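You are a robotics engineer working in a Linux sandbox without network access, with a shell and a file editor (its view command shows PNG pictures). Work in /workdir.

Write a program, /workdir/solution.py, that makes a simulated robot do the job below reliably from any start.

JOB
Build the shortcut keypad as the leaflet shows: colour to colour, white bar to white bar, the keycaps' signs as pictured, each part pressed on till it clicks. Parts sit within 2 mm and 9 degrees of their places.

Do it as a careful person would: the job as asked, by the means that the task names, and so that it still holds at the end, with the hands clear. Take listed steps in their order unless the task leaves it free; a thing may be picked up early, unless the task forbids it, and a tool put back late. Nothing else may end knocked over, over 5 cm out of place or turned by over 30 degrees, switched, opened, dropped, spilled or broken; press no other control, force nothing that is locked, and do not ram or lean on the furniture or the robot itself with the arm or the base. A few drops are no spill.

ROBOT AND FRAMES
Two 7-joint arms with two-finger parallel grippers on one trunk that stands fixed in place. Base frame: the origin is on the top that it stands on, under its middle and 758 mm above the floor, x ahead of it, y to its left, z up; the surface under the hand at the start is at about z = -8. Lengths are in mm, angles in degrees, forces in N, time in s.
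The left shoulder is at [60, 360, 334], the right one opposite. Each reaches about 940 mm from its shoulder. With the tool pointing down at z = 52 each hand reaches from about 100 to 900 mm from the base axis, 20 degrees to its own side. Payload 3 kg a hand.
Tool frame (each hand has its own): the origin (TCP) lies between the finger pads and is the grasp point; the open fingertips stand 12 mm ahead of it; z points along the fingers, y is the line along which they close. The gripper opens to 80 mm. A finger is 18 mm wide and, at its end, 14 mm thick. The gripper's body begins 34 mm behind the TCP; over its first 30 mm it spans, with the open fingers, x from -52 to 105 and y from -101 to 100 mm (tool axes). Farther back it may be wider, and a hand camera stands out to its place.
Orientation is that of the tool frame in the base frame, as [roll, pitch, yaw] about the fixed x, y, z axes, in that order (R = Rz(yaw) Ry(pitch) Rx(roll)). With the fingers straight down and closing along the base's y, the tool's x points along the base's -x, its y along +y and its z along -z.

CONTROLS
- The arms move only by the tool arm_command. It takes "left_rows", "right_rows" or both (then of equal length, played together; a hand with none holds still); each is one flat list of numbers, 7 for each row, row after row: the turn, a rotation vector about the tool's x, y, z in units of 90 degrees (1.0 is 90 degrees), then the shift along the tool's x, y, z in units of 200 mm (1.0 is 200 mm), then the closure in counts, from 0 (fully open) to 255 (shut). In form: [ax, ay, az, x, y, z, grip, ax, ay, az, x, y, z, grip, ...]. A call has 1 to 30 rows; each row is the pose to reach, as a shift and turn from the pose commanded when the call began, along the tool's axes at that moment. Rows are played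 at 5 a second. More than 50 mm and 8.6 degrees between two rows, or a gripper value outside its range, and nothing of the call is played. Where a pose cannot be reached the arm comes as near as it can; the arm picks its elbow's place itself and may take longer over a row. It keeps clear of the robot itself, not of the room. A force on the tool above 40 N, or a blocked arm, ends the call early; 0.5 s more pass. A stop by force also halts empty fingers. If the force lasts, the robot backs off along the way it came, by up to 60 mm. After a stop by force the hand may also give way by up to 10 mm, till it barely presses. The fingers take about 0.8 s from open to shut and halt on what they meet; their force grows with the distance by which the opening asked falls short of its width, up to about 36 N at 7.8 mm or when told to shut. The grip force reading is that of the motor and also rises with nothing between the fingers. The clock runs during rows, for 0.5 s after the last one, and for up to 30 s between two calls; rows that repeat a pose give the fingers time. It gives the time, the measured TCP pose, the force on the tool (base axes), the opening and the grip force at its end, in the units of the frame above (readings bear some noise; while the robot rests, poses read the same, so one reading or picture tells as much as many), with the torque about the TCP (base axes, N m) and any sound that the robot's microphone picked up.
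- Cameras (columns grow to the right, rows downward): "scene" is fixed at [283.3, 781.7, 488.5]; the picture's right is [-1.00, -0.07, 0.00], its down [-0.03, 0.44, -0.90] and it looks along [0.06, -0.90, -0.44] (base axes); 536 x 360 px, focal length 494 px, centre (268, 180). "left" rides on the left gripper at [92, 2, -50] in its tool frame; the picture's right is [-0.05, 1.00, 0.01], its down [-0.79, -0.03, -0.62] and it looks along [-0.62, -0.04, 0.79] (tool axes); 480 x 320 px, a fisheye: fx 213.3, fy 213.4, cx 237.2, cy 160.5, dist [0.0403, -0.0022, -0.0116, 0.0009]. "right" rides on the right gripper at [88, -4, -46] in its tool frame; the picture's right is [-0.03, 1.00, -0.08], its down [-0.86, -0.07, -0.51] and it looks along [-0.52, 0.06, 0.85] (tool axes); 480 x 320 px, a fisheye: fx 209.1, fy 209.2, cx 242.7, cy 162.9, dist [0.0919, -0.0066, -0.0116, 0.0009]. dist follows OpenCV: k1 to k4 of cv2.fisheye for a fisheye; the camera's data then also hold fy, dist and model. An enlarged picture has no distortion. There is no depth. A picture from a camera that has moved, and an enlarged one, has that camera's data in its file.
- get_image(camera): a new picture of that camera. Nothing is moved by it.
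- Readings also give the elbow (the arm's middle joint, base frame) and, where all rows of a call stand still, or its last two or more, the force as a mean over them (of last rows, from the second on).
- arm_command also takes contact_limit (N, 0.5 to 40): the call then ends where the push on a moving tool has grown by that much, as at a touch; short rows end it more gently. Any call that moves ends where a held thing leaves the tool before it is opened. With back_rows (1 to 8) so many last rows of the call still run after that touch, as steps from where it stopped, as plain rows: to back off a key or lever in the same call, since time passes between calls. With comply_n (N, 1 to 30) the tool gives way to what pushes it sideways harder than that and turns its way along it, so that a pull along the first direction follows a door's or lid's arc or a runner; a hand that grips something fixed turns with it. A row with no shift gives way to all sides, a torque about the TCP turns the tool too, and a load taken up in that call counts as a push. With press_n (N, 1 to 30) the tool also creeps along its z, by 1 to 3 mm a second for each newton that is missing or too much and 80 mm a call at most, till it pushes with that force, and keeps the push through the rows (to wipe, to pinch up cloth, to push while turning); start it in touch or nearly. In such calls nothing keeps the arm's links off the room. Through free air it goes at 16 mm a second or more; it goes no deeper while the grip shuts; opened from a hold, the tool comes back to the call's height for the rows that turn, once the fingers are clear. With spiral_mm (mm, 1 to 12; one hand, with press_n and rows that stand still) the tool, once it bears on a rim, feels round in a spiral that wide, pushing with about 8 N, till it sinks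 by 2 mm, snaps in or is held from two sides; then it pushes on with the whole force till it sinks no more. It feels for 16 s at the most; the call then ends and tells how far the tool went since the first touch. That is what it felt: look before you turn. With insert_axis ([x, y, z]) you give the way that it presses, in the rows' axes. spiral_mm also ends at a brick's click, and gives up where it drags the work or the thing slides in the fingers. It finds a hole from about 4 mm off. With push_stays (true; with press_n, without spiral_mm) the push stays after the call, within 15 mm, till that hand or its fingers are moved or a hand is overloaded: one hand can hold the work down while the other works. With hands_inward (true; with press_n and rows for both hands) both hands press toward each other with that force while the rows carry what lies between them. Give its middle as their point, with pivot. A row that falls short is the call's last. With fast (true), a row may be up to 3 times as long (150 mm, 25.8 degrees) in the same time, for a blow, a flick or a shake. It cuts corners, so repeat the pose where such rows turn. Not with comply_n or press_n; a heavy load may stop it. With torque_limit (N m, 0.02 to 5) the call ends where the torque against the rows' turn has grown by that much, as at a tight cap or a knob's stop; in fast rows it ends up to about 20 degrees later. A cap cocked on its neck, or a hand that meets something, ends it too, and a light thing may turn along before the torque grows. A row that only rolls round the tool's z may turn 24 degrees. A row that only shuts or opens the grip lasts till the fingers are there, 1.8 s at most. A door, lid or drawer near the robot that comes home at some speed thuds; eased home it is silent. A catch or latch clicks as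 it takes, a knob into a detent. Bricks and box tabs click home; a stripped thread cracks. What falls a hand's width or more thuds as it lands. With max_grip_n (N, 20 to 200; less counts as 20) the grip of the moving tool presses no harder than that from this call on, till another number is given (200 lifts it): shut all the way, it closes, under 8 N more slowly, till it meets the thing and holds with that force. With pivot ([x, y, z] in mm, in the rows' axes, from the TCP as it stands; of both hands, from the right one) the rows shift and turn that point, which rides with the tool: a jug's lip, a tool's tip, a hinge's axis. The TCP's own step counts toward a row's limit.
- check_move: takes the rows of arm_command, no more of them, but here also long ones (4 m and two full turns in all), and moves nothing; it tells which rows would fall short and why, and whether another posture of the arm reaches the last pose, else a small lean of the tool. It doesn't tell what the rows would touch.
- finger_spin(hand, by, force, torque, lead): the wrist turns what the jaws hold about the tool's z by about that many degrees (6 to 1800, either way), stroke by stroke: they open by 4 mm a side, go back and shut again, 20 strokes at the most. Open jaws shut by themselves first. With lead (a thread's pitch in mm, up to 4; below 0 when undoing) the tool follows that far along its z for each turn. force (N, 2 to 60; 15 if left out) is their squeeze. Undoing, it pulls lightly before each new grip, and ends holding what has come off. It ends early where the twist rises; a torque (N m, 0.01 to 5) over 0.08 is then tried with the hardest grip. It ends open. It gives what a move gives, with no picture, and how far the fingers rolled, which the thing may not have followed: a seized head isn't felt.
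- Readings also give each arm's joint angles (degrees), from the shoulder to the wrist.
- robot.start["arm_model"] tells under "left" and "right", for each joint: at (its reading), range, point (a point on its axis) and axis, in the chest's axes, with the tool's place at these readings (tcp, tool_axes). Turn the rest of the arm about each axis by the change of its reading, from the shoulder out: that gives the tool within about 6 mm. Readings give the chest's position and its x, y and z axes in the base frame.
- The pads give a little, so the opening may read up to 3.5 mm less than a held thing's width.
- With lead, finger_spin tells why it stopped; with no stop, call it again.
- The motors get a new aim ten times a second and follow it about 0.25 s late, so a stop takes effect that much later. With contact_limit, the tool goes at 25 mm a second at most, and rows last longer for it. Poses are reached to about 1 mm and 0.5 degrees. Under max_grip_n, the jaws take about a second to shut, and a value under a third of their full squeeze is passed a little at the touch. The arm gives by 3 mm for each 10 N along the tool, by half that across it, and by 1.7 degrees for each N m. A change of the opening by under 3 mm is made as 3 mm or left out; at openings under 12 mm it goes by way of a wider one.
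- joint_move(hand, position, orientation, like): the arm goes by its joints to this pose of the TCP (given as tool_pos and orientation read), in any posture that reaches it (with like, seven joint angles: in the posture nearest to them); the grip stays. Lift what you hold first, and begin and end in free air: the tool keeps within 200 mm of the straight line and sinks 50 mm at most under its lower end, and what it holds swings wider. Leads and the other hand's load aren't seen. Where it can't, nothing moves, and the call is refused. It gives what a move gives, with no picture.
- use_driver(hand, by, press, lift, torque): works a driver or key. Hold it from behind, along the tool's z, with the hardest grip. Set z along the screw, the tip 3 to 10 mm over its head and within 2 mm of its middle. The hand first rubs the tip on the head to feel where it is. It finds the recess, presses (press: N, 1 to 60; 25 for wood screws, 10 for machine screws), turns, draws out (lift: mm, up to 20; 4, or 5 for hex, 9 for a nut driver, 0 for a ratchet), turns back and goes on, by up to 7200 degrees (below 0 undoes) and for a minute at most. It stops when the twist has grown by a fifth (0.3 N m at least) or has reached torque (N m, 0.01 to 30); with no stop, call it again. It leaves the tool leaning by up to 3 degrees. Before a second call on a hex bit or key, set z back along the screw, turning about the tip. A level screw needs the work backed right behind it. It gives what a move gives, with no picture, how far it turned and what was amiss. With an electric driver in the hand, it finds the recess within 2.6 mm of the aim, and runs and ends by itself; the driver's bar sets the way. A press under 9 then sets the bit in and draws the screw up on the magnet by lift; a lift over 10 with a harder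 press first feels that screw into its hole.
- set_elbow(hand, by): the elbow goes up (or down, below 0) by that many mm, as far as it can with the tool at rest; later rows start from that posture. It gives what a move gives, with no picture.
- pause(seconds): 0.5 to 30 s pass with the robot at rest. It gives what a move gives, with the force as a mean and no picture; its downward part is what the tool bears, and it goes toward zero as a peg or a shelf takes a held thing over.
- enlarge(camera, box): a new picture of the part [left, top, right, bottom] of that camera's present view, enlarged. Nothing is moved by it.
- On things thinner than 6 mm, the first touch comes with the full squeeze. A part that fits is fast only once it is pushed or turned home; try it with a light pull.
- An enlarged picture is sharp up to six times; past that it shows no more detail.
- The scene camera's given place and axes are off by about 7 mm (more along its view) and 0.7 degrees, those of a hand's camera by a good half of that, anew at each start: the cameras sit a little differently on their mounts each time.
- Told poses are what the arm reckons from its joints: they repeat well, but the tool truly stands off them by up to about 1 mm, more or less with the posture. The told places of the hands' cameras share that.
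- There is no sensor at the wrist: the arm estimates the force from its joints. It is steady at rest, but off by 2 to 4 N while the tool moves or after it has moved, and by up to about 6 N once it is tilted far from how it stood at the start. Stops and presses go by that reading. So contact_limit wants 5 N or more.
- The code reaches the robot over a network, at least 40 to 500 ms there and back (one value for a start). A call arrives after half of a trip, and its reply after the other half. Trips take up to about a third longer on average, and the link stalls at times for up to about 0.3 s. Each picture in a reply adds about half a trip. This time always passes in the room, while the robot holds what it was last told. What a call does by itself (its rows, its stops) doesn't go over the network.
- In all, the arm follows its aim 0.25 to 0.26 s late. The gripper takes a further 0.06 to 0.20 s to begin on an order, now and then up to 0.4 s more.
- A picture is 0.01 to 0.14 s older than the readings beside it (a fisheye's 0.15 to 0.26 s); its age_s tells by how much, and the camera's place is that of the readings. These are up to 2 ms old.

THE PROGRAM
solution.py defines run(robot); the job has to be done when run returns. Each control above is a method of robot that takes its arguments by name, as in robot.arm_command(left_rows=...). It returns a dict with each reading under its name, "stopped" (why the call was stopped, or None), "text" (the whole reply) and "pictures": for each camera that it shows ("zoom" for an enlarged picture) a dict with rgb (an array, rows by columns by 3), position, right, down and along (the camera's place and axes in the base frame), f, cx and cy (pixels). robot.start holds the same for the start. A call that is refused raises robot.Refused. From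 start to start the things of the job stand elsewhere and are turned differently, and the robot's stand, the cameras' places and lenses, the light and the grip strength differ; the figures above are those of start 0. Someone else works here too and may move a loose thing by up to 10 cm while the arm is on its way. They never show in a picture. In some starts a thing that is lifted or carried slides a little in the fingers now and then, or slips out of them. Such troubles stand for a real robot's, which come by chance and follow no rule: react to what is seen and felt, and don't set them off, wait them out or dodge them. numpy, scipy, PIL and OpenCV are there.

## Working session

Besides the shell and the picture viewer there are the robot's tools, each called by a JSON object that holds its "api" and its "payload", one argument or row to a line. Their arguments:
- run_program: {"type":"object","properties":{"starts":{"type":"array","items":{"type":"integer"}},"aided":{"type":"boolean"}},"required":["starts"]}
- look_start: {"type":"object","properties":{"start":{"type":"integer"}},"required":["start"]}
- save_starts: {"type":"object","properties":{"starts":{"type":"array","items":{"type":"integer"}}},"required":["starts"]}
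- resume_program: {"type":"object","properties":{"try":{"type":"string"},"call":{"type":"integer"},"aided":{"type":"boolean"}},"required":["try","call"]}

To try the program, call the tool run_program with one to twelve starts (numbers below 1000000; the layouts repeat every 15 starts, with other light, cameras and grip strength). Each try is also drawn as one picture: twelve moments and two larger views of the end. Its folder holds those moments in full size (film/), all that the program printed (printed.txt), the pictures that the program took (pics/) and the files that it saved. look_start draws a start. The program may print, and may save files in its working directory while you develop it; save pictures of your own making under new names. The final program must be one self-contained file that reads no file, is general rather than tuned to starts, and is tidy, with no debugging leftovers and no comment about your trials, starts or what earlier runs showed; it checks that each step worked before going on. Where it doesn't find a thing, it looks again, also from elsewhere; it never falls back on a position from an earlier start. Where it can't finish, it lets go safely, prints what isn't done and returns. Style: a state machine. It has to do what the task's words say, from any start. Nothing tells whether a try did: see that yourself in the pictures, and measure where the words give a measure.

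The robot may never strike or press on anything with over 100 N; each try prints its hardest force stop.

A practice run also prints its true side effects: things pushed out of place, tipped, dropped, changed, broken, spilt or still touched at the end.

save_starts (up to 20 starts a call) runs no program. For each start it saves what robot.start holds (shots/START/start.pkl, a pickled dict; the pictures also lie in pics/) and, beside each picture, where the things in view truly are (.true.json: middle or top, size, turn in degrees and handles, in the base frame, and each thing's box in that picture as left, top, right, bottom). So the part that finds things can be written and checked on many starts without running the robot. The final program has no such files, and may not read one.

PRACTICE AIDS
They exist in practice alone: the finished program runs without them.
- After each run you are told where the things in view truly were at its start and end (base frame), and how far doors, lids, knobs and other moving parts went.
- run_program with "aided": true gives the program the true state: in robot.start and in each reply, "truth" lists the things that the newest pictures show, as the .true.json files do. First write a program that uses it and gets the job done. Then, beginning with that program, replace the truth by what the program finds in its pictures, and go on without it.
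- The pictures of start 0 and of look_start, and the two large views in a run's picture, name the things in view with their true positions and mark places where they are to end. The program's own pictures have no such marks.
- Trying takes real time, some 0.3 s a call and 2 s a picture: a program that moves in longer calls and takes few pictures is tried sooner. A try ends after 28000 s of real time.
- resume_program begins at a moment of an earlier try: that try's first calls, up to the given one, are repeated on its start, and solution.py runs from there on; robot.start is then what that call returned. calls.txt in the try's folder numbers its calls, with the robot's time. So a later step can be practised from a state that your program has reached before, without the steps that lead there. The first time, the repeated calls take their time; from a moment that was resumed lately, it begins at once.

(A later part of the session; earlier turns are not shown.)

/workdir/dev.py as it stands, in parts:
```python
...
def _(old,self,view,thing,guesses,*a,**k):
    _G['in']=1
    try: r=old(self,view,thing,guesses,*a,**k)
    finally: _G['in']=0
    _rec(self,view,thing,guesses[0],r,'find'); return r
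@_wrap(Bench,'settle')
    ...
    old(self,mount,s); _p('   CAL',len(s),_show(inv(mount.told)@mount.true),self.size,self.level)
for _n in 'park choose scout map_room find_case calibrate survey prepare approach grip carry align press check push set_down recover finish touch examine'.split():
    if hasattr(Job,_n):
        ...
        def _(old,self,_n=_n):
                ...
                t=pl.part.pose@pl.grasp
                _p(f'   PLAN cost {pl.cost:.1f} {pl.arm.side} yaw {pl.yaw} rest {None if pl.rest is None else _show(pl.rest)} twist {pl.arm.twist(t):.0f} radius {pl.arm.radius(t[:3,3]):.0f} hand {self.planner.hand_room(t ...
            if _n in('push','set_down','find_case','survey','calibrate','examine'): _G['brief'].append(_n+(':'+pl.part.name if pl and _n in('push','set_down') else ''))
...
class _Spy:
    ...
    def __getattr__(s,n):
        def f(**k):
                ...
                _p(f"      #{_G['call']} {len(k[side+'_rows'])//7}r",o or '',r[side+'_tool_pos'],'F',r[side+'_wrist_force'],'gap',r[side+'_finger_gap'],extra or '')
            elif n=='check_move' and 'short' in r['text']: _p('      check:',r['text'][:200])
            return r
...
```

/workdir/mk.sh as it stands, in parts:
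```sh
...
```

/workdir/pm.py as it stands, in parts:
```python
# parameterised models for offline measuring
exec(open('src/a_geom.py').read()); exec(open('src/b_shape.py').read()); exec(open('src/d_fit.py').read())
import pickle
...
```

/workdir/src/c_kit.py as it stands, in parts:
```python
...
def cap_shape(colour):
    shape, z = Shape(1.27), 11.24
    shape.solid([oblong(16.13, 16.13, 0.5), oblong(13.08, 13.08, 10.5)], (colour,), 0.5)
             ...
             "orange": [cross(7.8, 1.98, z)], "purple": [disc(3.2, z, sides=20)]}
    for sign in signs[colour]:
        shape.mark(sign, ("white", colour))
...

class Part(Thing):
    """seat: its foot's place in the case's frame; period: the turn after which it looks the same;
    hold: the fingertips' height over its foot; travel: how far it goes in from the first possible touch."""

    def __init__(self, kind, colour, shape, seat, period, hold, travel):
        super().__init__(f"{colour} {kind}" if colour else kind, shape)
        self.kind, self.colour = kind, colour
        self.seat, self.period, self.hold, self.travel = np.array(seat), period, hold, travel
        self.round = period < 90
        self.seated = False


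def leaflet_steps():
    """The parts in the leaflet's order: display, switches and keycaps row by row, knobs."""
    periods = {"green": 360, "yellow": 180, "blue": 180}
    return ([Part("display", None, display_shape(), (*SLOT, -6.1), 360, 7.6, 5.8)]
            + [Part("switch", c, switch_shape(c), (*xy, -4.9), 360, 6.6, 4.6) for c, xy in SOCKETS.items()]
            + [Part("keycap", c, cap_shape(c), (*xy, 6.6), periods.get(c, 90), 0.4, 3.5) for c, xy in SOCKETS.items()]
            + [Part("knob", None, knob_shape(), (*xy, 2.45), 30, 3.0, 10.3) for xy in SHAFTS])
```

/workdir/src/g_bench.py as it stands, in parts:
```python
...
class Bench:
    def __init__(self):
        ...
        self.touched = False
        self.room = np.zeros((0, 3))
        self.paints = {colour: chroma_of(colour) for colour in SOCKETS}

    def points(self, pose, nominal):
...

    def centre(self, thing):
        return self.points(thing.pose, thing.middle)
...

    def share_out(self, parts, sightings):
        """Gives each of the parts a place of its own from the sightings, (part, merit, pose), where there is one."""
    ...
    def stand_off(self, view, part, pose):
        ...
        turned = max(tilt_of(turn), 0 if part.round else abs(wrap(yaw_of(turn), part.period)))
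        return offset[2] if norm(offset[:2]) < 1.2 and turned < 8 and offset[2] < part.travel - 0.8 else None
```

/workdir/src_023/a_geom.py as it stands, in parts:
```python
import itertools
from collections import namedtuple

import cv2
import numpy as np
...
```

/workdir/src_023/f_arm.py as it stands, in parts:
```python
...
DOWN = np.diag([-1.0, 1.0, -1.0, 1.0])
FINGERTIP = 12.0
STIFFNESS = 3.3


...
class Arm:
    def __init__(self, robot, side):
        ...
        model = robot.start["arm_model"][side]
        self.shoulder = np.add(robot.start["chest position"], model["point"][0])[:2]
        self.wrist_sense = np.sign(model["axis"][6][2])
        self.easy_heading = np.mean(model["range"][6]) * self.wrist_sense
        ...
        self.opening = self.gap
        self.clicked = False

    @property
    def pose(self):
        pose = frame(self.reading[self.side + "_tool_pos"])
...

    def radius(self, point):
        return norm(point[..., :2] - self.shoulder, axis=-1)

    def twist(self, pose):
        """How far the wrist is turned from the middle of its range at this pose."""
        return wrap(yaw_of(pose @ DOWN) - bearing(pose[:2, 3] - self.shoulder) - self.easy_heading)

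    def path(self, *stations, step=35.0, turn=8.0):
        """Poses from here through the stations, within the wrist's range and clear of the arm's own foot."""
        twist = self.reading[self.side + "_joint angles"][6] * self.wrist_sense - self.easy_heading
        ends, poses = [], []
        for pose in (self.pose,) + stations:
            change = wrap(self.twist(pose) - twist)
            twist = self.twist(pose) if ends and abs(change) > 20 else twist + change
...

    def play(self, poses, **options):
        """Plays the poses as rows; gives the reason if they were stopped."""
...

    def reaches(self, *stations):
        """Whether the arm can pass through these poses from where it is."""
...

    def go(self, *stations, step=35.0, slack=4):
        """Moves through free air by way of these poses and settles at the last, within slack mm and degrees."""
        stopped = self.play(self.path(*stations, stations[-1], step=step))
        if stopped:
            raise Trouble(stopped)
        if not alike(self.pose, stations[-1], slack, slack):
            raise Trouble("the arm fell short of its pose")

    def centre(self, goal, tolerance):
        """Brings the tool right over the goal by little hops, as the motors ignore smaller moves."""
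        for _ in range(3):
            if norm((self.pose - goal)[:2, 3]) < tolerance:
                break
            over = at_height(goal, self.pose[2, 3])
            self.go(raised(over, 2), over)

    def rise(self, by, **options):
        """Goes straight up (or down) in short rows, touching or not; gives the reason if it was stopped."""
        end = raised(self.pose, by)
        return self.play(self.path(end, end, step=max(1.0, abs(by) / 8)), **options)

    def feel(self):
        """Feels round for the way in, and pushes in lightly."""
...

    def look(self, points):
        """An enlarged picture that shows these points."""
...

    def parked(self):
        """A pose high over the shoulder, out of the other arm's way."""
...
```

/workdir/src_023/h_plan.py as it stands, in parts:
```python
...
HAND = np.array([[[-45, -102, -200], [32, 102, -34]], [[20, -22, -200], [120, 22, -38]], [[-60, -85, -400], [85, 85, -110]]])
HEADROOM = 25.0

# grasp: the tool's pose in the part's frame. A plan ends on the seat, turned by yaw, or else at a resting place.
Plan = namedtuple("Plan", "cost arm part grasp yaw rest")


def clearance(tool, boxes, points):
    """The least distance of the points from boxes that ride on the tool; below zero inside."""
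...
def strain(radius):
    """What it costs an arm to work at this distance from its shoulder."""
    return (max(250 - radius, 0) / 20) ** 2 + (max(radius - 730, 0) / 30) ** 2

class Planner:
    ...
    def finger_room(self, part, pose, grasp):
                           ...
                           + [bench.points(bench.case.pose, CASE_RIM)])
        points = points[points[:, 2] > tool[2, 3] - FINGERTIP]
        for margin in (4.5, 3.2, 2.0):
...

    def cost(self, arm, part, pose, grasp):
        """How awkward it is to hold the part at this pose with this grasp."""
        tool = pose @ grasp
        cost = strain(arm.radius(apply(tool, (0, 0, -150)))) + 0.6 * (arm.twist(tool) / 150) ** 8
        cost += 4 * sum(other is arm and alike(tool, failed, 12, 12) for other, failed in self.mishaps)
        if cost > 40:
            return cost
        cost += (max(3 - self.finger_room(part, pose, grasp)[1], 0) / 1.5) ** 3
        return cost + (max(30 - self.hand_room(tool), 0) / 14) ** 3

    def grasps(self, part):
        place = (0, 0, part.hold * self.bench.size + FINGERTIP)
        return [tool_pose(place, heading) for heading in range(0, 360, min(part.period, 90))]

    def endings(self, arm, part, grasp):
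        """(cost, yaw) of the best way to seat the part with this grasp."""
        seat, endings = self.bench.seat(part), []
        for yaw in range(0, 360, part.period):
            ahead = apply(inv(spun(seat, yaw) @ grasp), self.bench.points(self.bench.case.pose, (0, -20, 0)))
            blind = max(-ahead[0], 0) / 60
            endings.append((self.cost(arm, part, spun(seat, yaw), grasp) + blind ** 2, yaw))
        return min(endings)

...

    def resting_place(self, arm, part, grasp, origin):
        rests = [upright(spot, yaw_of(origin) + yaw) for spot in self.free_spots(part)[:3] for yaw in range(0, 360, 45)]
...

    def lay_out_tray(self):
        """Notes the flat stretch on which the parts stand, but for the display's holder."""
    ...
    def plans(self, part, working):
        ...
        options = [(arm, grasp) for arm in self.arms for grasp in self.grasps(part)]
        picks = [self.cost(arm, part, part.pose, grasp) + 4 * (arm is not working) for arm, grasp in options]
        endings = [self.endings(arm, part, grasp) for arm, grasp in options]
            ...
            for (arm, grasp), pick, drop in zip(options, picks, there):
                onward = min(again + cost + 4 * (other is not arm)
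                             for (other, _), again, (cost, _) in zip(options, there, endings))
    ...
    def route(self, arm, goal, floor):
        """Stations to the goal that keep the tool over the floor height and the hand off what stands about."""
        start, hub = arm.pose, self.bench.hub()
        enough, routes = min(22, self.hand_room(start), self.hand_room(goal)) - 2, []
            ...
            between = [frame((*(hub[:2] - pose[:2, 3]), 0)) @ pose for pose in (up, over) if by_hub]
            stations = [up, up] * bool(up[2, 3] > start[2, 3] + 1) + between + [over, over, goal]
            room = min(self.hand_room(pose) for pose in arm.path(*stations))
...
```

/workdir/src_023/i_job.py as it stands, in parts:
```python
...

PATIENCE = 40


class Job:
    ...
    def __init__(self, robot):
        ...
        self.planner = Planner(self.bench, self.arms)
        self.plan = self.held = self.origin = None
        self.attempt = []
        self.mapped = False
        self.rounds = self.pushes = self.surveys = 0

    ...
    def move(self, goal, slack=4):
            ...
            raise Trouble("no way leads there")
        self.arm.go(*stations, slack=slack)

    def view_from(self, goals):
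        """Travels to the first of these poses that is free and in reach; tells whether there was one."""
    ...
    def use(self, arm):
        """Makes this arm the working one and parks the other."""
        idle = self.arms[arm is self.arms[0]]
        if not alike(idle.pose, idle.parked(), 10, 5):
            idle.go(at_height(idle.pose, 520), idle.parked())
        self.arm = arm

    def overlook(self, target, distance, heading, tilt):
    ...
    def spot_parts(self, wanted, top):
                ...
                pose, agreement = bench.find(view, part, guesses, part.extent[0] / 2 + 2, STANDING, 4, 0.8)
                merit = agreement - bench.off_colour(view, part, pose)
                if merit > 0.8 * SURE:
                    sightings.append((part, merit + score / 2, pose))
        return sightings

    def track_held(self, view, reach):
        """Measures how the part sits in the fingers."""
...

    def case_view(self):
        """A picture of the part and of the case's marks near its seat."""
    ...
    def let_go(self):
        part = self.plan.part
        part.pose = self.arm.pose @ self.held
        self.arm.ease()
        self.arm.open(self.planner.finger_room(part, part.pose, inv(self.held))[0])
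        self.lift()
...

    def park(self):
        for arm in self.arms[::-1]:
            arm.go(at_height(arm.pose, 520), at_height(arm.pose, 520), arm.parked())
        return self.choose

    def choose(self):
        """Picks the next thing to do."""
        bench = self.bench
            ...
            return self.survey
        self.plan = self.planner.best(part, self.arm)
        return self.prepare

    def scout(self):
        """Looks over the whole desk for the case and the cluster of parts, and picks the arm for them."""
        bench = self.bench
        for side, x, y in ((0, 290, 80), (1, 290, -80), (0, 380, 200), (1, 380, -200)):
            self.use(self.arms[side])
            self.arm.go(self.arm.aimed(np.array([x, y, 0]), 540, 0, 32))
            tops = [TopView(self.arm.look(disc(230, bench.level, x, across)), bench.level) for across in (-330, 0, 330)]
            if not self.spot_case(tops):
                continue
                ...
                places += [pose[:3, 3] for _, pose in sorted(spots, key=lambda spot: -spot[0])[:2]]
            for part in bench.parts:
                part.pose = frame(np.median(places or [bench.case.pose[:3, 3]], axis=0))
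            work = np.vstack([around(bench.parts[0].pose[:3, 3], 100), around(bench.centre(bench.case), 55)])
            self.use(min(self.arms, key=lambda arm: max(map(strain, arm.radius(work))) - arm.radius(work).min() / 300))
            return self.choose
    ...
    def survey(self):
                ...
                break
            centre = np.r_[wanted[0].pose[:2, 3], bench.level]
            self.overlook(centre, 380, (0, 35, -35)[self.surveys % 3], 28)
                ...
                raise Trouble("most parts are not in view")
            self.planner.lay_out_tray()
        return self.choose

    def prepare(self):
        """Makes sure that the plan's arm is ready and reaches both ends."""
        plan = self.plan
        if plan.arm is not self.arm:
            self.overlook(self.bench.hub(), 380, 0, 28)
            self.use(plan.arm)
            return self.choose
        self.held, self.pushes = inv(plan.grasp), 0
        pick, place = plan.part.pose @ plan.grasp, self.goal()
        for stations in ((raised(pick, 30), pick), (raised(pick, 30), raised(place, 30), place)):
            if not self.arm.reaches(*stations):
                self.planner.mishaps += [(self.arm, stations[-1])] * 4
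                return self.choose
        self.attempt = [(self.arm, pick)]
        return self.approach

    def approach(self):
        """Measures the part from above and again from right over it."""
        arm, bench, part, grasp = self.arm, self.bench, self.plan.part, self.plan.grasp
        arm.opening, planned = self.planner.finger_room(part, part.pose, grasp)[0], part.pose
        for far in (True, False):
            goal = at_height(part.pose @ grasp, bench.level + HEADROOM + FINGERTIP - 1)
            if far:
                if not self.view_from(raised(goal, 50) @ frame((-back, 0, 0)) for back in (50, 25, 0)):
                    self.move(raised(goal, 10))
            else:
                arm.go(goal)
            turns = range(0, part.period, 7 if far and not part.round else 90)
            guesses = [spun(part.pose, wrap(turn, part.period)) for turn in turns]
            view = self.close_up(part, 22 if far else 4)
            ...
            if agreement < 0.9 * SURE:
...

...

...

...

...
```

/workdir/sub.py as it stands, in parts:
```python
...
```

```bash
cd /workdir && cat > ba.py <<'E'
# bundle adjustment of the cap model
exec(open('rp.py').read())
names='bottom top zlow ztop round zsign red gx0 gy gx1 yw yl yx bl bw ol ow pr'.split()
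P=np.array([16.13,13.08,0.5,10.5,0.5,11.24,5.89,-2.11,2.93,2.77,2.0,6.27,1.93,7.8,1.98,7.8,1.98,3.2])
def cap(c,p):
    d=dict(zip(names,p)); s=Shape(1.27); z=d['zsign']
    s.solid([oblong(d['bottom'],d['bottom'],d['zlow']),oblong(d['top'],d['top'],d['ztop'])],(c,),d['round'])
    signs={"red":[oblong(d['red'],d['red'],z)],"green":[np.array([[d['gx0'],-d['gy'],z],[d['gx1'],0,z],[d['gx0'],d['gy'],z]])],
     "yellow":[oblong(d['yw'],d['yl'],z,x) for x in(-d['yx'],d['yx'])],"blue":[oblong(d['bl'],d['bw'],z)],"orange":[cross(d['ol'],d['ow'],z)],"purple":[disc(d['pr'],z,sides=20)]}
    for g in signs[c]: s.mark(g,("white",c))
    return s
items=[]
for d in sys.argv[1:]:
    R=Run(d); B={}
    for e in R.log:
        if 'keycap' in e['name'] and e['state'] in('approach','check') and e['q']>.7 and (e['view'] not in B or e['q']>B[e['view']]['q']): B[e['view']]=e
    for e in B.values():
        b,t=R.bench(e); v=R.view(e['view']); z=b.level+b.size*(3.6 if e['state']=='approach' else 6.6)
        if abs(z-e['pose'][2,3])>2: continue
        p=b.levelled(v,t,e['pose'],z-e['pose'][2,3]); items.append([b,t,v,upright(p[:3,3],yaw_of(p)),e['state'],d])
print(len(items))
for it in range(5):
    shapes={c:[cap(c,P)]+[cap(c,P+.002*k) for k in np.eye(len(P))] for c in SOCKETS}
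    H=np.eye(len(P))*3; g=np.zeros(len(P)); qs=[]; rr=[]
    for I in items:
        b,t,v,p=I[:4]; t.shape=shapes[t.colour][0]
        p,q=b.settle(v,t,p,(2,2,.003,.003,.003,3),(.7,.5,.4)); I[3]=p; qs.append(q)
        bl=b.blockers(v,t); ps=b.seen(v,p); o=Outline(v,t.shape,ps,bl); o.snap(.5*o.px_per_mm); r=o.errors(ps)/o.px_per_mm
        os=[Outline(v,s,ps,bl) for s in shapes[t.colour][1:]]
        if any(len(u.pixels)!=len(o.pixels) for u in os): continue
        A=np.array([((u.pixels-o.pixels)*o.normals).sum(1)[o.found]/.002/o.px_per_mm for u in os]).T
        Bm=np.array([(o.errors(b.seen(v,p@frame(s[:3],s[3:])))/o.px_per_mm-r)/.002 for s in .002*np.eye(6)[[0,1,5]]]).T
        w=1/(1+(r/.12)**2)**2; J=np.c_[A,Bm]; N=J.T*w@J; h=J.T@(w*r); n=len(P)
        K=N[:n,n:]@inv(N[n:,n:]); H+=N[:n,:n]-K@N[n:,:n]; g+=h[:n]-K@h[n:]; rr+=list(abs(r))
    P=P-1.3*np.linalg.solve(H,g); print(round(np.mean(qs),3),round(np.median(rr),3),dict(zip(names,P.round(2).tolist())))
from collections import defaultdict
S=defaultdict(list)
for b,t,v,p,st,d in items:
    t.shape=cap(t.colour,P); S[d,st].append(b.fathom(v,t,p,STANDING)[0][2,3]-p[2,3])
for k,v in S.items(): print(k,np.round(v,1))
E
python ba.py 018_start17 023_start19 023_start21 023_start30
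```

```text
61
0.908 0.049 {'bottom': 16.19, 'top': 13.08, 'zlow': 0.44, 'ztop': 10.51, 'round': 0.51, 'zsign': 11.23, 'red': 5.89, 'gx0': -2.14, 'gy': 2.95, 'gx1': 2.78, 'yw': 2.04, 'yl': 6.31, 'yx': 1.93, 'bl': 7.81, 'bw': 2.0, 'ol': 7.83, 'ow': 2.03, 'pr': 3.21}
0.926 0.042 {'bottom': 16.07, 'top': 12.93, 'zlow': 0.45, 'ztop': 10.45, 'round': 0.6, 'zsign': 11.2, 'red': 5.88, 'gx0': -2.16, 'gy': 2.98, 'gx1': 2.8, 'yw': 2.07, 'yl': 6.32, 'yx': 1.93, 'bl': 7.81, 'bw': 2.01, 'ol': 7.84, 'ow': 2.04, 'pr': 3.21}
0.926 0.036 {'bottom': 15.95, 'top': 12.82, 'zlow': 0.46, 'ztop': 10.38, 'round': 0.68, 'zsign': 11.17, 'red': 5.89, 'gx0': -2.16, 'gy': 2.99, 'gx1': 2.81, 'yw': 2.08, 'yl': 6.34, 'yx': 1.93, 'bl': 7.82, 'bw': 2.0, 'ol': 7.85, 'ow': 2.04, 'pr': 3.21}
0.923 nan {'bottom': 15.95, 'top': 12.82, 'zlow': 0.46, 'ztop': 10.38, 'round': 0.68, 'zsign': 11.17, 'red': 5.89, 'gx0': -2.16, 'gy': 2.99, 'gx1': 2.81, 'yw': 2.08, 'yl': 6.34, 'yx': 1.93, 'bl': 7.82, 'bw': 2.0, 'ol': 7.85, 'ow': 2.04, 'pr': 3.21}
0.923 nan {'bottom': 15.95, 'top': 12.82, 'zlow': 0.46, 'ztop': 10.38, 'round': 0.68, 'zsign': 11.17, 'red': 5.89, 'gx0': -2.16, 'gy': 2.99, 'gx1': 2.81, 'yw': 2.08, 'yl': 6.34, 'yx': 1.93, 'bl': 7.82, 'bw': 2.0, 'ol': 7.85, 'ow': 2.04, 'pr': 3.21}
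('018_start17', 'approach') [0.2 0.2 0.3 0.2 0.1 0.5 0.3 0.2]
('018_start17', 'check') [-0.1  0.4  0.2  0.2  0.2  0. ]
('023_start19', 'approach') [-0.1 -0.3  0.9 -0.4 -0.1 -0.2 -0.6  0.7  0.  -0.3 -0.1  0.3  0.6  0.3]
('023_start19', 'check') [ 0.4 -0.2  0.2 -0.3 -0.1 -0.7]
('023_start21', 'approach') [ 0.4 -0.3  0.3  0.6 -0.3  0.3  0.  -0.   0.6  0.3  0.3  0.3  0.3 -0.2]
('023_start21', 'check') [ 0.4  0.1 -0.1  0.   0.2 -0. ]
('023_start30', 'approach') [-1.3 -0.7 -0.1 -0.1 -0.2 -0.2]
('023_start30', 'check') [-0.2]
numpy/_core/fromnumeric.py:3860: RuntimeWarning: Mean of empty slice.
  return _methods._mean(a, axis=axis, dtype=dtype,
numpy/_core/_methods.py:144: RuntimeWarning: invalid value encountered in scalar divide
  ret = ret.dtype.type(ret / rcount)
```

```bash
cd /workdir && sed -i 's/s=Shape(1.27)/s=Shape(SP)/; s/^for it in range(5):/for it in range(10):\n    SP=1.25+.013*(it%4)/' ba.py && python ba.py 018_start17 023_start19 023_start21 023_start30 2>/dev/null | tail -12
```

```text
0.926 0.029 {'bottom': 15.64, 'top': 12.62, 'zlow': 0.47, 'ztop': 10.2, 'round': 0.84, 'zsign': 11.11, 'red': 5.89, 'gx0': -2.17, 'gy': 2.99, 'gx1': 2.81, 'yw': 2.07, 'yl': 6.34, 'yx': 1.93, 'bl': 7.82, 'bw': 2.0, 'ol': 7.85, 'ow': 2.04, 'pr': 3.22}
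0.925 0.029 {'bottom': 15.56, 'top': 12.56, 'zlow': 0.46, 'ztop': 10.15, 'round': 0.88, 'zsign': 11.09, 'red': 5.89, 'gx0': -2.17, 'gy': 2.99, 'gx1': 2.8, 'yw': 2.07, 'yl': 6.34, 'yx': 1.93, 'bl': 7.82, 'bw': 2.0, 'ol': 7.85, 'ow': 2.04, 'pr': 3.22}
0.923 0.028 {'bottom': 15.56, 'top': 12.56, 'zlow': 0.44, 'ztop': 10.13, 'round': 0.89, 'zsign': 11.07, 'red': 5.89, 'gx0': -2.17, 'gy': 2.98, 'gx1': 2.8, 'yw': 2.07, 'yl': 6.34, 'yx': 1.93, 'bl': 7.82, 'bw': 2.0, 'ol': 7.86, 'ow': 2.04, 'pr': 3.22}
0.923 0.028 {'bottom': 15.48, 'top': 12.51, 'zlow': 0.43, 'ztop': 10.09, 'round': 0.92, 'zsign': 11.05, 'red': 5.89, 'gx0': -2.17, 'gy': 2.98, 'gx1': 2.8, 'yw': 2.07, 'yl': 6.34, 'yx': 1.93, 'bl': 7.82, 'bw': 2.0, 'ol': 7.86, 'ow': 2.04, 'pr': 3.22}
('018_start17', 'approach') [ 0.1  0.3  0.2  0.1 -0.1  0.3  0.3  0.1]
('018_start17', 'check') [-0.1  0.3  0.1 -0.1 -0.1 -0.3]
('023_start19', 'approach') [-0.1 -0.3  0.7 -0.5 -0.1 -0.3 -1.3  0.6 -0.1 -0.3 -0.2  0.3  0.3  0.2]
('023_start19', 'check') [ 0.3 -0.3  0.1 -0.4 -0.3 -1.4]
('023_start21', 'approach') [ 0.2 -0.3  0.3  0.5 -0.4  0.1 -0.1 -0.1  0.5  0.2  0.3  0.2  0.1 -0.2]
('023_start21', 'check') [ 0.3  0.1 -0.2  0.1 -0.2 -0.1]
('023_start30', 'approach') [-1.3 -0.8 -0.3 -0.  -0.3 -0.1]
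('023_start30', 'check') [-0.2]
```

```bash
cd /workdir && python - <<'E'
import pickle,glob,numpy as np
r=[]
for f in glob.glob('shots/*/start.pkl'):
    s=pickle.load(open(f,'rb')); r.append(s['left_tool_pos']+s['right_tool_pos']+[s['left_orientation'][2],s['right_orientation'][2]]+s['chest position'])
r=np.array(r); print(r.min(0).round(),r.max(0).round()); print(s['arm_model']['left']['point'][:2], s['arm_model']['left']['range'])
E
cat t8.py | head -30
```

```text
[ 381. -103.  236.  274. -544.  235. -180. -180.   -0.   -0.  334.] [696. 497. 342. 586.  78. 346. 180. 180.   0.   0. 334.]
[[60.0, 360.0, 0.0], [60.0, 360.0, 0.0]] [[-164.0, 164.0], [-99.0, 99.0], [-164.0, 164.0], [6.0, 174.0], [-164.0, 164.0], [-33.0, 179.0], [-209.0, 119.0]]
exec(open('rp.py').read())
import json
for s in range(15):
    T={}
    for k in (s,s+15):
      for f in glob.glob(f'shots/{k}/pics/*.true.json'):
        J=json.load(open(f))
        J=J if isinstance(J,list) else J.get('things',J)
        for t in J:
            m=t.get('centre')
            if m and not any(n[0]==t['name'] and norm(np.subtract(v[0][:2],m[:2]))<15 for n,v in T.items()): T[t['name'],len(T)]=(m,t.get('yaw',0))
    case=[v for n,v in T.items() if n[0]=='keypad case']
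    P=np.array([v[0] for n,v in T.items() if any(w in n[0] for w in('switch','keycap','knob','display'))]).reshape(-1,3)
    if not case or not len(P): print(s,'none',len(P)); continue
    c=upright(case[0][0],case[0][1])@frame((-21.4,4.1,0))
    S=apply(c,[p.seat for p in leaflet_steps()])
    o=f'{s:2d} n={len(P)} minx {P[:,0].min():.0f} {S[:,0].min():.0f} mast {norm(np.vstack([P,S])[:,:2],axis=1).min():.0f}'
    for nm,sh in(('L',(60,360)),('R',(60,-360))):
        rp,rs=norm(P[:,:2]-sh,axis=1),norm(S[:,:2]-sh,axis=1)
        o+=f' | {nm} parts {rp.min():.0f}-{rp.max():.0f} seats {rs.min():.0f}-{rs.max():.0f}'
    print(o)
```

```bash
cd /workdir && python - <<'E'
import pickle,glob,numpy as np
for k in list(range(15))+[15,16,1000]:
    s=pickle.load(open(f'shots/{k}/start.pkl','rb')); L,R=np.array(s['left_tool_pos']),np.array(s['right_tool_pos'])
    print(k,L.round(),R.round(),round(np.hypot(*(L[:2]-(60,360)))),round(np.hypot(*(R[:2]-(60,-360)))))
E
python t8.py
```

```text
0 [573. 152. 338.] [ 440. -347.  273.] 554 380
1 [601. -42. 271.] [ 424. -462.  342.] 674 377
2 [533. 146. 342.] [ 560. -245.  314.] 520 513
3 [480. -69. 236.] [ 332. -465.  304.] 600 292
4 [696.  71. 248.] [ 462. -347.  281.] 698 402
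5 [516. 272. 241.] [ 549. -211.  287.] 464 511
6 [556.  63. 296.] [ 554. -422.  325.] 578 497
7 [600. 138. 260.] [ 359. -199.  245.] 584 340
8 [648.  19. 326.] [ 483. -482.  289.] 679 440
9 [464. 410. 342.] [485.  -1. 316.] 407 556
10 [572. 175. 342.] [ 580. -277.  325.] 545 527
11 [568. 299. 305.] [ 385. -143.  286.] 512 391
12 [472. 478. 286.] [586.  78. 330.] 429 685
13 [565. 157. 246.] [ 501. -250.  288.] 544 455
14 [531.  98. 324.] [ 427. -373.  346.] 539 367
15 [614. 151. 251.] [ 440. -346.  243.] 592 380
16 [619. -33. 265.] [ 394. -544.  235.] 683 382
1000 [585. 157. 332.] [ 343. -225.  262.] 563 313
 0 n=15 minx 132 200 mast 157 | L parts 367-595 seats 225-336 | R parts 198-411 seats 483-587
 1 n=15 minx 285 270 mast 311 | L parts 737-911 seats 533-616 | R parts 225-388 seats 271-389
 2 n=15 minx 230 271 mast 242 | L parts 387-602 seats 281-403 | R parts 263-465 seats 515-616
 3 n=15 minx 308 221 mast 262 | L parts 719-915 seats 525-639 | R parts 252-402 seats 217-317
 4 n=15 minx 217 182 mast 196 | L parts 465-673 seats 291-397 | R parts 187-389 seats 437-521
 5 n=15 minx 227 217 mast 243 | L parts 364-577 seats 216-320 | R parts 273-495 seats 520-625
 6 n=15 minx 201 223 mast 225 | L parts 478-665 seats 283-379 | R parts 175-367 seats 467-581
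 7 n=15 minx 175 180 mast 177 | L parts 401-601 seats 279-365 | R parts 217-395 seats 436-551
 8 n=16 minx 216 282 mast 250 | L parts 449-1032 seats 331-428 | R parts 211-416 seats 468-590
 9 n=15 minx 174 155 mast 174 | L parts 280-483 seats 132-231 | R parts 337-529 seats 585-696
10 n=15 minx 181 195 mast 208 | L parts 395-602 seats 268-369 | R parts 224-443 seats 452-550
11 n=15 minx 240 220 mast 243 | L parts 371-552 seats 221-331 | R parts 330-503 seats 545-640
12 n=15 minx 186 202 mast 196 | L parts 273-471 seats 149-271 | R parts 328-549 seats 641-737
13 n=15 minx 209 272 mast 210 | L parts 373-578 seats 307-409 | R parts 256-468 seats 495-607
14 n=15 minx 153 150 mast 164 | L parts 408-620 seats 225-347 | R parts 171-415 seats 423-530
```

```bash
cd /workdir && cat > e.py <<'E'
from sub import *
f='src/c_kit.py'
between(f,'    shape, z = Shape(1.27), 11.24','    for sign in signs','''    shape, z = Shape(1.27), 11.11
    shape.solid([oblong(15.64, 15.64, 0.47), oblong(12.62, 12.62, 10.2)], (colour,), 0.84)
    signs = {"red": [oblong(5.89, 5.89, z)], "green": [np.array([[-2.17, -2.99, z], [2.81, 0, z], [-2.17, 2.99, z]])],
             "yellow": [oblong(2.07, 6.34, z, x) for x in (-1.93, 1.93)], "blue": [oblong(7.82, 2.0, z)],
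             "orange": [cross(7.85, 2.04, z)], "purple": [disc(3.22, z, sides=20)]}
''')
between(f,'class Part(Thing):',None,'''class Part(Thing):
    """seat: its foot's place in the case's frame; period: the turn after which it looks the same;
    hold: the fingertips' height over its foot; tip: how far past its middle a leaning pad's lower corner lies;
    travel: how far it goes in from the first possible touch; entry: how far, once it is surely past the rim."""

    def __init__(self, kind, colour, shape, seat, period, hold, tip, travel):
        super().__init__(f"{colour} {kind}" if colour else kind, shape)
        self.kind, self.colour = kind, colour
        self.seat, self.period, self.hold, self.tip = np.array(seat), period, hold, tip
        self.travel, self.entry = travel, 0.88 * travel - 0.8
        self.round = period < 90
        self.seated = False
        self.expected = None


def leaflet_steps():
    """The parts in the leaflet's order: display, switches and keycaps row by row, knobs."""
    periods = {"green": 360, "yellow": 180, "blue": 180}
    return ([Part("display", None, display_shape(), (*SLOT, -6.1), 360, 7.6, 7.5, 5.8)]
            + [Part("switch", c, switch_shape(c), (*xy, -4.9), 360, 6.4, 5, 4.6) for c, xy in SOCKETS.items()]
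            + [Part("keycap", c, cap_shape(c), (*xy, 6.6), periods.get(c, 90), 1.2, 0.8, 3.5) for c, xy in SOCKETS.items()]
            + [Part("knob", None, knob_shape(), (*xy, 2.45), 30, 7.0, 8.8, 10.3) for xy in SHAFTS])
''')

f='src/f_arm.py'
sub(f,'''FINGERTIP = 12.0
''','''FINGERTIP = 12.0
WRIST = 207.0
''')
sub(f,'''        self.shoulder = np.add(robot.start["chest position"], model["point"][0])[:2]
''','''        self.root = np.add(robot.start["chest position"], model["point"][0])
        self.shoulder = self.root[:2]
''')
sub(f,"        self.clicked = False\n","        self.clicked = self.holding = False\n")
between(f,'''    @property
    def holding(self):''','    def twist(','''    def radius(self, point):
        return norm(point[..., :2] - self.shoulder, axis=-1)

    def handy(self, point):
        """The nearest place (x, y) over which the hand can rise and turn freely."""
        return self.shoulder + unit(point[:2] - self.shoulder) * np.clip(self.radius(point), 330, 600)

    def slack(self, tool):
        """By how much (mm) this pose lies within reach, neither too near the shoulder nor too far from it."""
        x, y, z = apply(inv(tool), self.root) + (0, 0, WRIST)
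        return min(norm((x, y, z * (1.57 if z < 0 else 1.2))) - 258, 660 - np.hypot(np.hypot(x, y) - 88, z))

''')
between(f,'    def play(','    def reaches(','''    def note(self, reading):
        self.reading = reading
        self.clicked |= any(word in str(reading.get("heard")) for word in ("snap", "click"))
        self.holding &= self.gap > self.opening + 0.5 and "left the tool" not in str(reading["stopped"])

    def play(self, poses, **options):
        """Plays the poses as rows; gives the reason if they were stopped."""
        for first in range(0, len(poses) - 1, 29):
            self.note(self.robot.arm_command(**self.rows(poses[first:first + 30]), **options))
            if self.reading["stopped"]:
                break
        return self.reading["stopped"]

''')
between(f,'    def go(','    def centre(','''    def go(self, *stations, step=35.0, slack=4):
        """Moves through free air by way of these poses and settles at the last, within slack mm and degrees."""
        goal = stations[-1]
        for way in (stations, (goal,)):
            stopped = self.play(self.path(*way, goal, step=step))
            if stopped:
                raise Trouble(stopped)
            if alike(self.pose, goal, slack, slack):
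                return
            if not alike(self.pose, goal, 20, 10):
                break
        raise Trouble("the arm fell short of its pose")

    def raise_elbow(self):
        """Brings the elbow back up if it has swung out to the side."""
        wrist = apply(self.pose, (0, 0, -WRIST))
        elbow = np.subtract(self.reading[self.side + "_elbow"][:2], self.shoulder)
        if self.radius(wrist) > 330 and abs(elbow @ (unit(wrist[:2] - self.shoulder)[::-1] * (1, -1))) > 80:
            with suppress(self.robot.Refused):
                self.note(self.robot.set_elbow(hand=self.side, by=300))

''')
between(f,'    def rise(','    def look(','''    def rise(self, by, give=False, **options):
        """Goes up (or down) in short rows, giving way to a push from the side if told so; gives the reason of a stop."""
        aside = 0.1 * max(norm(self.force[:2]) - 3, 0) * unit(self.force[:2]) * give
        end = frame((*aside, by)) @ self.pose
        return self.play(self.path(end, end, step=max(1.0, abs(by) / 8)), **options)

    def feel(self):
        """Feels round for the way in, and pushes in lightly."""
        self.play([self.pose] * 6, press_n=12, spiral_mm=2, insert_axis=[float(v) for v in -self.pose[2, :3]])

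    def press(self, force, lowest):
        """Pushes straight down, harder by steps, till something clicks or this force or height is reached."""
        for _ in range(11):
            missing = force - self.force[2]
            if self.clicked or missing < 2 or self.pose[2, 3] < lowest:
                break
            if self.rise(-np.clip(missing, 4, 7) / STIFFNESS, give=True):
                break

    def ease(self):
        """Takes the push off."""
        for _ in range(3):
            if self.force[2] > 5:
                self.rise((self.force[2] - 1) / STIFFNESS)

    def open(self, opening):
        self.opening, self.holding = opening, False
        self.play([self.pose] * 2)

    def grip(self, width):
        """Closes no further than a firm hold takes, so that nothing is squeezed out of the fingers."""
        self.open(0.79 * width)
        self.holding = self.opening + 0.8 < self.gap < width + 2

''')
between(f,'    def parked(',None,'''    def park(self):
        """Goes high over the shoulder, out of the other arm's way."""
        parked = tool_pose((self.shoulder[0] + 150, self.shoulder[1], 700), 0)
        if not alike(self.pose, parked, 10, 5):
            high = tool_pose((*self.handy(self.pose[:3, 3]), 520), yaw_of(self.pose @ DOWN))
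            self.go(high, high, parked)
''')

f='src/g_bench.py'
sub(f,'''        self.room = np.zeros((0, 3))
''','''        self.room = np.zeros((0, 3))
        self.decoys = []
''')
sub(f,"offset[2] < part.travel - 0.8 else","offset[2] < part.entry else")
sub(f,'''    def share_out(''','''    def give_up_place(self, part):
        part.found = False
        self.decoys.append(part.pose)

    def doubt(self, part, pose):
        """What it costs a sighting to lie far from where the part should be, or where one has proved false."""
        return (norm((pose[:3, 3] - part.expected)[:2]) / 400) ** 2 + 0.1 * sum(alike(pose, d, 12, 180) for d in self.decoys)

    def share_out(''')

f='src/h_plan.py'
sub(f,'''HEADROOM = 25.0
''','''HEADROOM = 25.0
LEAN = 12.0
UNSAFE = 50.0
''')
sub(f,"return (max(250 - radius, 0) / 20) ** 2 + (max(radius - 730, 0) / 30) ** 2","return (max(290 - radius, 0) / 50) ** 2 + (max(radius - 680, 0) / 40) ** 2")
sub(f,"points = points[points[:, 2] > tool[2, 3] - FINGERTIP]","points = points[points[:, 2] > apply(tool, oblong(18, 18, FINGERTIP))[:, 2].min()]")
between(f,'    def cost(','    def endings(','''    def cost(self, arm, part, pose, grasp):
        """How awkward it is to hold the part at this pose with this grasp."""
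        tool = pose @ grasp
        slack = arm.slack(at_height(tool, self.bench.level + HEADROOM + grasp[2, 3]))
        cost = (max(25 - slack, 0) / 12) ** 2 + 0.6 * (arm.twist(tool) / 150) ** 8 + max(1.5 * tool[2, 0], -4 * tool[2, 0])
        cost += sum(m.cost for m in self.mishaps if m.arm is arm and alike(tool, m.tool, 12, m.angle))
        if cost > UNSAFE:
            return cost
        cost += (max(3 - self.finger_room(part, pose, grasp)[1], 0) / 1.5) ** 3
        room = self.hand_room(tool)
        return cost + (max(30 - room, 0) / 14) ** 3 + UNSAFE * (room < 0)

    def grasps(self, part):
        """Upright and leaning grasps. Pads flat on a keycap's slopes would shoot it out, so upright ones take its corners."""
        grasps = []
        for heading in range(0, 360, min(part.period, 90)):
            hold = upright((0, 0, part.hold * self.bench.size), heading)
            grasps += [hold @ tool_pose((0, 0, FINGERTIP), turn) for turn in ((-37, 37) if part.kind == "keycap" else (0,))]
            grasps += [hold @ tool_pose((way * part.tip, 0, 0), 0, way * LEAN) @ frame((way * 9, 0, -FINGERTIP)) for way in (1, -1)]
        return grasps

''')
sub(f,'''Plan = namedtuple("Plan", "cost arm part grasp yaw rest")
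''','''Plan = namedtuple("Plan", "cost arm part grasp yaw rest")
# A tool pose that has failed: those within the angle of it cost more from then on.
Mishap = namedtuple("Mishap", "arm tool angle cost")
''')
between(f,'        start, hub = arm.pose','            stations = [up, up]','''        start = arm.pose
        enough, routes = min(22, self.hand_room(start), self.hand_room(goal)) - 2, []
        detours = [[]] + [[arm.handy(place)] for place in (self.bench.hub(), start[:3, 3], goal[:3, 3])]
        for extra, detour in itertools.product((0, 60, 140, 300), detours):
            up, over = (at_height(pose, max(pose[2, 3], floor + extra)) for pose in (start, goal))
            between = [frame((*(place - pose[:2, 3]), 0)) @ pose for place in detour for pose in (up, over)]
''')
sub('src/a_geom.py','from collections import namedtuple\n','from collections import namedtuple\nfrom contextlib import suppress\n')

f='src/i_job.py'
sub(f,'''PATIENCE = 40
''','''PATIENCE = 40
NUDGES = (0, 0.8, -0.8, 0)
''')
sub(f,'''        self.plan = self.held = self.origin = None
''','''        self.plan = self.held = self.gripped = None
''')
sub(f,"self.rounds = self.pushes = self.surveys = 0","self.rounds = self.probes = self.pushes = self.surveys = 0")
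sub(f,'''        self.arm.go(*stations, slack=slack)
''','''        self.arm.go(*stations, slack=slack)
        self.arm.raise_elbow()
''')
between(f,'        idle = self.arms[arm is self.arms[0]]','        self.arm = arm\n','''        self.arms[arm is self.arms[0]].park()
''')
sub(f,"sightings.append((part, merit + score / 2, pose))","sightings.append((part, 1 + merit + score / 2 - bench.doubt(part, pose), pose))")
between(f,'    def track_held(','    def case_view(','''    def track_held(self):
        """Measures how the part sits in the fingers; unless it has slid, the grip's height counts too."""
        bench, part = self.bench, self.plan.part
        view = self.close_up(part, 6)
        pose, agreement = bench.find_held(view, part, self.held)
        if agreement < SURE:
            raise Trouble(f"the {part.name} is not seen in the fingers")
        sunk = (view.tool @ self.gripped - pose)[2, 3]
        part.pose = bench.levelled(view, part, pose, 0.6 * sunk * (abs(sunk) < 1))
        self.held = inv(view.tool) @ part.pose

''')
sub(f,'''        part.pose = self.arm.pose @ self.held
        self.arm.ease()
''','''        part.pose, self.gripped = self.arm.pose @ self.held, None
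        self.arm.ease()
''')
sub(f,"            arm.go(at_height(arm.pose, 520), at_height(arm.pose, 520), arm.parked())","            arm.park()")
sub(f,'''        self.plan = self.planner.best(part, self.arm)
''','''        self.plan = self.planner.best(part, self.arm)
        if self.plan.cost > UNSAFE:
            bench.give_up_place(part)
            self.planner.mishaps, self.mapped = [], self.rounds < PATIENCE / 2
            raise Trouble(f"there is no safe way to take the {part.name}")
''')
sub(f,'''540, 0, 32))
''','''540, 0, 32))
            self.arm.raise_elbow()
''')
between(f,'''            for part in bench.parts:
                part.pose = frame(np.median''','            self.use(min','''            cluster = np.median(places or [bench.case.pose[:3, 3]], axis=0)
            for part in bench.parts:
                part.pose, part.expected = frame(cluster), cluster
            work = np.vstack([disc(100, 0, *cluster[:2])] + [bench.seat(part)[:3, 3] for part in bench.parts])
''')
sub(f,"arm.radius(work).min() / 300","arm.radius(work).min() / 1000")
sub(f,"centre = np.r_[wanted[0].pose[:2, 3], bench.level]","centre = np.r_[wanted[0].expected[:2], bench.level]")
sub(f,'''            self.planner.lay_out_tray()
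''','''            self.planner.lay_out_tray()
''')
between(f,'    def prepare(','    def check(','''    def prepare(self):
        """Makes sure that the plan's arm is ready and reaches both ends."""
        plan = self.plan
        if plan.arm is not self.arm:
            return self.change_arm
        self.held, self.probes, self.pushes = inv(plan.grasp), 0, 0
        pick, place = plan.part.pose @ plan.grasp, self.goal()
        hover = self.bench.level + HEADROOM + plan.grasp[2, 3]
        for stations in ((at_height(pick, hover), pick), (at_height(pick, hover), at_height(place, hover), place)):
            if not self.arm.reaches(*stations):
                self.planner.mishaps.append(Mishap(self.arm, stations[-1], 6, 12))
                return self.choose
        self.attempt = [Mishap(self.arm, pick, 6, 3)]
        return self.approach

    def change_arm(self):
        self.overlook(self.bench.hub(), 380, 0, 28)
        self.use(self.plan.arm)
        self.overlook(self.bench.hub(), 380, 0, 28)
        return self.choose

    def approach(self):
        """Measures the part from above and again from right over it."""
        arm, bench, part, grasp = self.arm, self.bench, self.plan.part, self.plan.grasp
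        arm.opening, planned = self.planner.finger_room(part, part.pose, grasp)[0], part.pose
        for far in (True, False):
            goal = at_height(part.pose @ grasp, bench.level + HEADROOM + FINGERTIP)
            if not far:
                self.move(goal)
            elif not self.view_from(raised(goal, 50) @ frame((-ahead, 0, 0)) for ahead in (50, 25, 0)):
                self.move(goal)
            turns = [wrap(turn, part.period) for turn in range(0, part.period, 7 if far and not part.round else 90)]
            view = self.close_up(part, 22 if far else 4)
            pose, agreement = bench.find_standing(view, part, turns, 18 if far else 3)
            if agreement - bench.off_colour(view, part, pose) / 2 < SURE:
                bench.give_up_place(part)
                raise Trouble(f"the {part.name} is not where it was")
            part.pose, part.expected = pose, pose[:3, 3]
            if not alike(pose, planned, 5, 12):
                return self.choose
        if alike(pose, bench.seat(part), 15, 180):
            bench.track_case(self.case_view(), 10)
        return self.grip if bench.stand_off(view, part, pose) is None else self.check

    def grip(self):
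        arm, part, grasp = self.arm, self.plan.part, self.plan.grasp
        goal, opening = part.pose @ grasp, arm.opening
        arm.centre(goal, 0.6)
        arm.rise(goal[2, 3] - arm.pose[2, 3], contact_limit=5)
        if arm.pose[2, 3] > goal[2, 3] + 1.5:
            self.attempt = [Mishap(arm, spun(goal, turn), 26, 4) for turn in (0, 180)]
            raise Trouble(f"the way down to the {part.name} is blocked")
        arm.grip(self.planner.width(part, grasp))
        if not arm.holding:
            arm.open(opening)
            raise Trouble(f"the fingers missed the {part.name}")
        self.held = self.gripped = inv(arm.pose) @ part.pose
        self.lift()
        return self.carry if self.plan.rest is None else self.set_down

    def carry(self):
        """Takes the part high over its seat and makes sure of it and of the case."""
        arm, part = self.arm, self.plan.part
        self.move(raised(self.goal(), HEADROOM - part.seat[2]))
        if not arm.holding:
            raise Trouble(f"the {part.name} has left the fingers")
        part.pose = arm.pose @ self.held
        self.bench.track_case(self.case_view(), 6)
        self.track_held()
        if not alike(self.held, inv(self.plan.grasp), 7, 20):
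            raise Trouble(f"the {part.name} has slid too far")
        return self.align

    def align(self):
        """Lines the part up just over its seat; after a miss, a little nearer or farther, which pictures tell least."""
        arm, part = self.arm, self.plan.part
        for _ in range(3):
            goal = raised(self.goal(), part.travel + 1.6)
            arm.go(at_height(goal, max(arm.pose[2, 3], goal[2, 3])), goal, step=10)
            part.pose = arm.pose @ self.held
            self.bench.track_case(self.case_view(), 3)
            self.track_held()
            if alike(raised(self.goal(), part.travel + 1.6), arm.pose, 1.5, 2):
                aim = frame((self.goal() @ self.held - part.pose)[:3, 3]) @ arm.pose
                arm.centre(aim @ frame((NUDGES[self.probes], 0, 0)), 0.25)
                return self.insert
        raise Trouble(f"the {part.name} does not stay in line")

    def insert(self):
        """Lowers the part lightly into its seat; the last try feels round for the way in."""
        arm, part = self.arm, self.plan.part
        seated, arm.clicked = self.goal()[2, 3], False
        self.probes += 1
        last = self.probes == len(NUDGES)
        arm.rise(seated + part.travel - 4 - arm.pose[2, 3])
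        if last and arm.pose[2, 3] > seated + part.entry:
            arm.feel()
        if arm.clicked or arm.pose[2, 3] < seated + part.entry:
            return self.press
        arm.ease()
        arm.rise(2)
        if last or not arm.holding:
            raise Trouble(f"the {part.name} does not go in")
        return self.align

    def press(self):
        self.arm.press(30, self.goal()[2, 3] - 1.2)
        self.let_go()
        return self.check

''')
sub(f,"if agreement < 0.8 * SURE or height is None:","if agreement < (0.9 if self.arm.clicked else 1.2) * SURE or height is None:")
sub(f,'''        part.pose = bench.seat(part)
        bench.track_case(self.case_view(), 6)''','''        part.pose, part.expected = bench.seat(part), bench.seat(part)[:3, 3]
        bench.track_case(self.case_view(), 8)''')
between(f,'    def recover(','    def finish(','''    def recover(self):
        """Gets the hand clear and empty."""
        arm, plan = self.arm, self.plan
        if self.bench.case.pose is None:
            return self.park
        self.planner.mishaps, self.attempt = self.planner.mishaps + self.attempt, []
        self.lift()
        if arm.holding:
            if not self.bench.case.found and self.rounds < PATIENCE / 2:
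                return self.find_case
            if plan.rest is None:
                self.plan = plan._replace(rest=self.planner.resting_place(arm, plan.part, inv(self.held)))
            return self.set_down
        if self.gripped is not None:
            plan.part.expected, plan.part.found, self.gripped = arm.pose[:3, 3], False, None
        return self.choose

''')
f='src/h_plan.py'
between(f,'    def resting_place(','    def lay_out_tray','''    def resting_place(self, arm, part, grasp):
        now = yaw_of(arm.pose @ inv(grasp))
        rests = [upright(spot, now + yaw) for spot in self.free_spots(part)[:3] for yaw in range(0, 360, 45)]
        return min(rests, key=lambda rest: round(self.cost(arm, part, rest, grasp)))

''')
sub('dev.py',"touch examine'","touch examine insert change_arm'")
sub('dev.py',"""            elif n=='check_move'""","""            elif n=='set_elbow': _p(f"      #{_G['call']} elbow",r[k['hand']+'_elbow'],r['stopped'] or '')
            elif n=='check_move'""")
sub('dev.py',"twist {pl.arm.twist(t):.0f}","grasp {wrap(yaw_of(pl.grasp@DOWN),90):.0f}/{np.degrees(np.arcsin(pl.grasp[2,0])):.0f} twist {pl.arm.twist(t):.0f}")
sub('dev.py',"""for _n in 'park""","""for _n in('find_held','find_standing'):
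    @_wrap(Bench,_n)
    def _(old,self,view,part,x,*a,_n=_n):
        g=view.tool@x if _n=='find_held' else part.pose; _G['in']=_G.get('in',0)+1
        try: r=old(self,view,part,x,*a)
        finally: _G['in']-=1
        _rec(self,view,part,g,r,_n); return r
for _n in 'park""")
sub('dev.py',"""    _G['in']=1
    try: r=old(self,view,thing,guesses,*a,**k)
    finally: _G['in']=0
    _rec(self,view,thing,guesses[0],r,'find'); return r""","""    _G['in']=_G.get('in',0)+1
    try: r=old(self,view,thing,guesses,*a,**k)
    finally: _G['in']-=1
    if not _G['in']: _rec(self,view,thing,guesses[0],r,'find')
    return r""")
E
python e.py && ./mk.sh x1.py && grep -n "origin" src/*.py; python -m pyflakes solution.py 2>&1 | head
```

```text
1690 solution.py
python3.13: No module named pyflakes
```

```bash
cd /workdir && cat > e.py <<'E'
from sub import *
f='src/i_job.py'
sub(f,'''                merit = agreement - bench.off_colour(view, part, pose)
                if merit > 0.8 * SURE:
                    sightings.append((part, 1 + merit + score / 2 - bench.doubt(part, pose), pose))''','''                merit = agreement - bench.off_colour(view, part, pose) - bench.doubt(part, pose)
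                if merit > 0.7 * SURE:
                    sightings.append((part, merit + score / 2, pose))''')
sub(f,"self.rounds, self.planner.mishaps = 0, []","self.rounds, self.planner.mishaps, self.attempt, bench.decoys = 0, [], [], []")
E
python e.py && ./mk.sh x1.py && cat > t13.py <<'E'
# offline planning over a logged bench
exec(open('rp.py').read())
class Rb: pass
for d,s in (('023_start16',16),('023_start18',18),('023_start20',20),('023_start30',0),('023_start21',21)):
    R=Run(d); e=next((e for e in R.log if e['state']=='approach'),None)
    if e is None: e=R.log[-1]
    b,t=R.bench(e); b.room=np.load(R.d+'/room.npy'); rb=Rb(); rb.start=pickle.load(open(f'shots/{s}/start.pkl','rb'))
    arms=[Arm(rb,x) for x in('left','right')]; P=Planner(b,arms); P.lay_out_tray()
    cl=np.median([p.pose[:3,3] for p in b.parts[1:13]],0); work=np.vstack([disc(100,0,*cl[:2])]+[b.seat(p)[:3,3] for p in b.parts])
    arm=min(arms,key=lambda a:max(map(strain,a.radius(work)))-a.radius(work).min()/1000); o=[]; t0=time.time()
    for p in b.parts:
        for k in range(4):
            pl=P.best(p,arm); arm=pl.arm
            o.append(f"{arm.side[0]}{pl.cost:.1f}:{wrap(yaw_of(pl.grasp@DOWN),90):.0f}/{np.degrees(np.arcsin(pl.grasp[2,0])):.0f}"+('' if pl.rest is None else '*'+pl.part.name[:1]))
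            if pl.rest is None: p.seated=True; p.pose=b.seat(p); break
            pl.part.pose=pl.rest
    print(d,' '.join(o).replace('-0','0'),round(time.time()-t0,1))
E
python t13.py
```

```text
1690 solution.py
023_start16 r0.0:0/0 r0.0:0/0 r0.0:0/0 r0.3:0/0 l5.6:0/12 r4.0:0/0 r3.1:0/0*b r0.1:0/0 r0.0:-37/0 r0.1:-37/0 r0.0:-37/0 r0.0:37/0 r0.7:0/12 r0.0:-37/0 r0.0:30/0 r0.0:30/0 2.8
023_start18 r3.3:0/12 r0.1:0/0 r0.4:0/0 r1.6:0/12 r1.5:0/0 r0.0:0/0 r0.3:0/0 r0.0:-37/0 r3.7:0/12*g r0.1:37/0 r1.6:0/12 r0.0:-37/0 r0.0:-37/0 r0.0:-37/0 r0.0:0/0 r0.0:30/0 6.9
023_start20 r0.2:0/0 r0.2:0/0 r2.8:0/12 r0.1:0/0 r0.0:0/0 r0.0:0/0 r0.3:0/0 r0.0:37/0 r0.2:-37/0 r0.0:37/0 r0.0:-37/0 r0.0:37/0 r0.0:37/0 r0.0:30/0 r66.6:0/-12 1.9
023_start30 r1.0:0/12 r0.2:0/0 r0.1:0/0 r3.0:0/0*r r0.0:0/0 r0.2:0/0 r0.0:0/0 r2.1:0/0 r0.0:37/0 r0.0:-37/0 r0.0:37/0 r0.0:-37/0 r0.0:37/0 r0.0:37/0 l4.0:-30/0 l0.0:0/0 2.3
023_start21 l0.0:0/0 l0.3:0/0 l0.0:0/0 l0.0:0/0 l0.2:0/0 l2.5:0/12 l0.0:0/0 l0.0:-37/0 l0.2:-37/0 l0.0:37/0 l0.0:37/0 l0.0:-37/0 l0.0:-37/0 l0.0:30/0 l0.0:0/0 1.7
```

```bash
cd /workdir && sed -i 's/4 \* (arm is not working)/ARM_CHANGE * (arm is not working)/; s/4 \* (other is not arm)/ARM_CHANGE * (other is not arm)/; s/^UNSAFE = 50.0/ARM_CHANGE, UNSAFE = 6.0, 50.0/' src/h_plan.py && ./mk.sh x1.py
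```

```text
1690 solution.py
```

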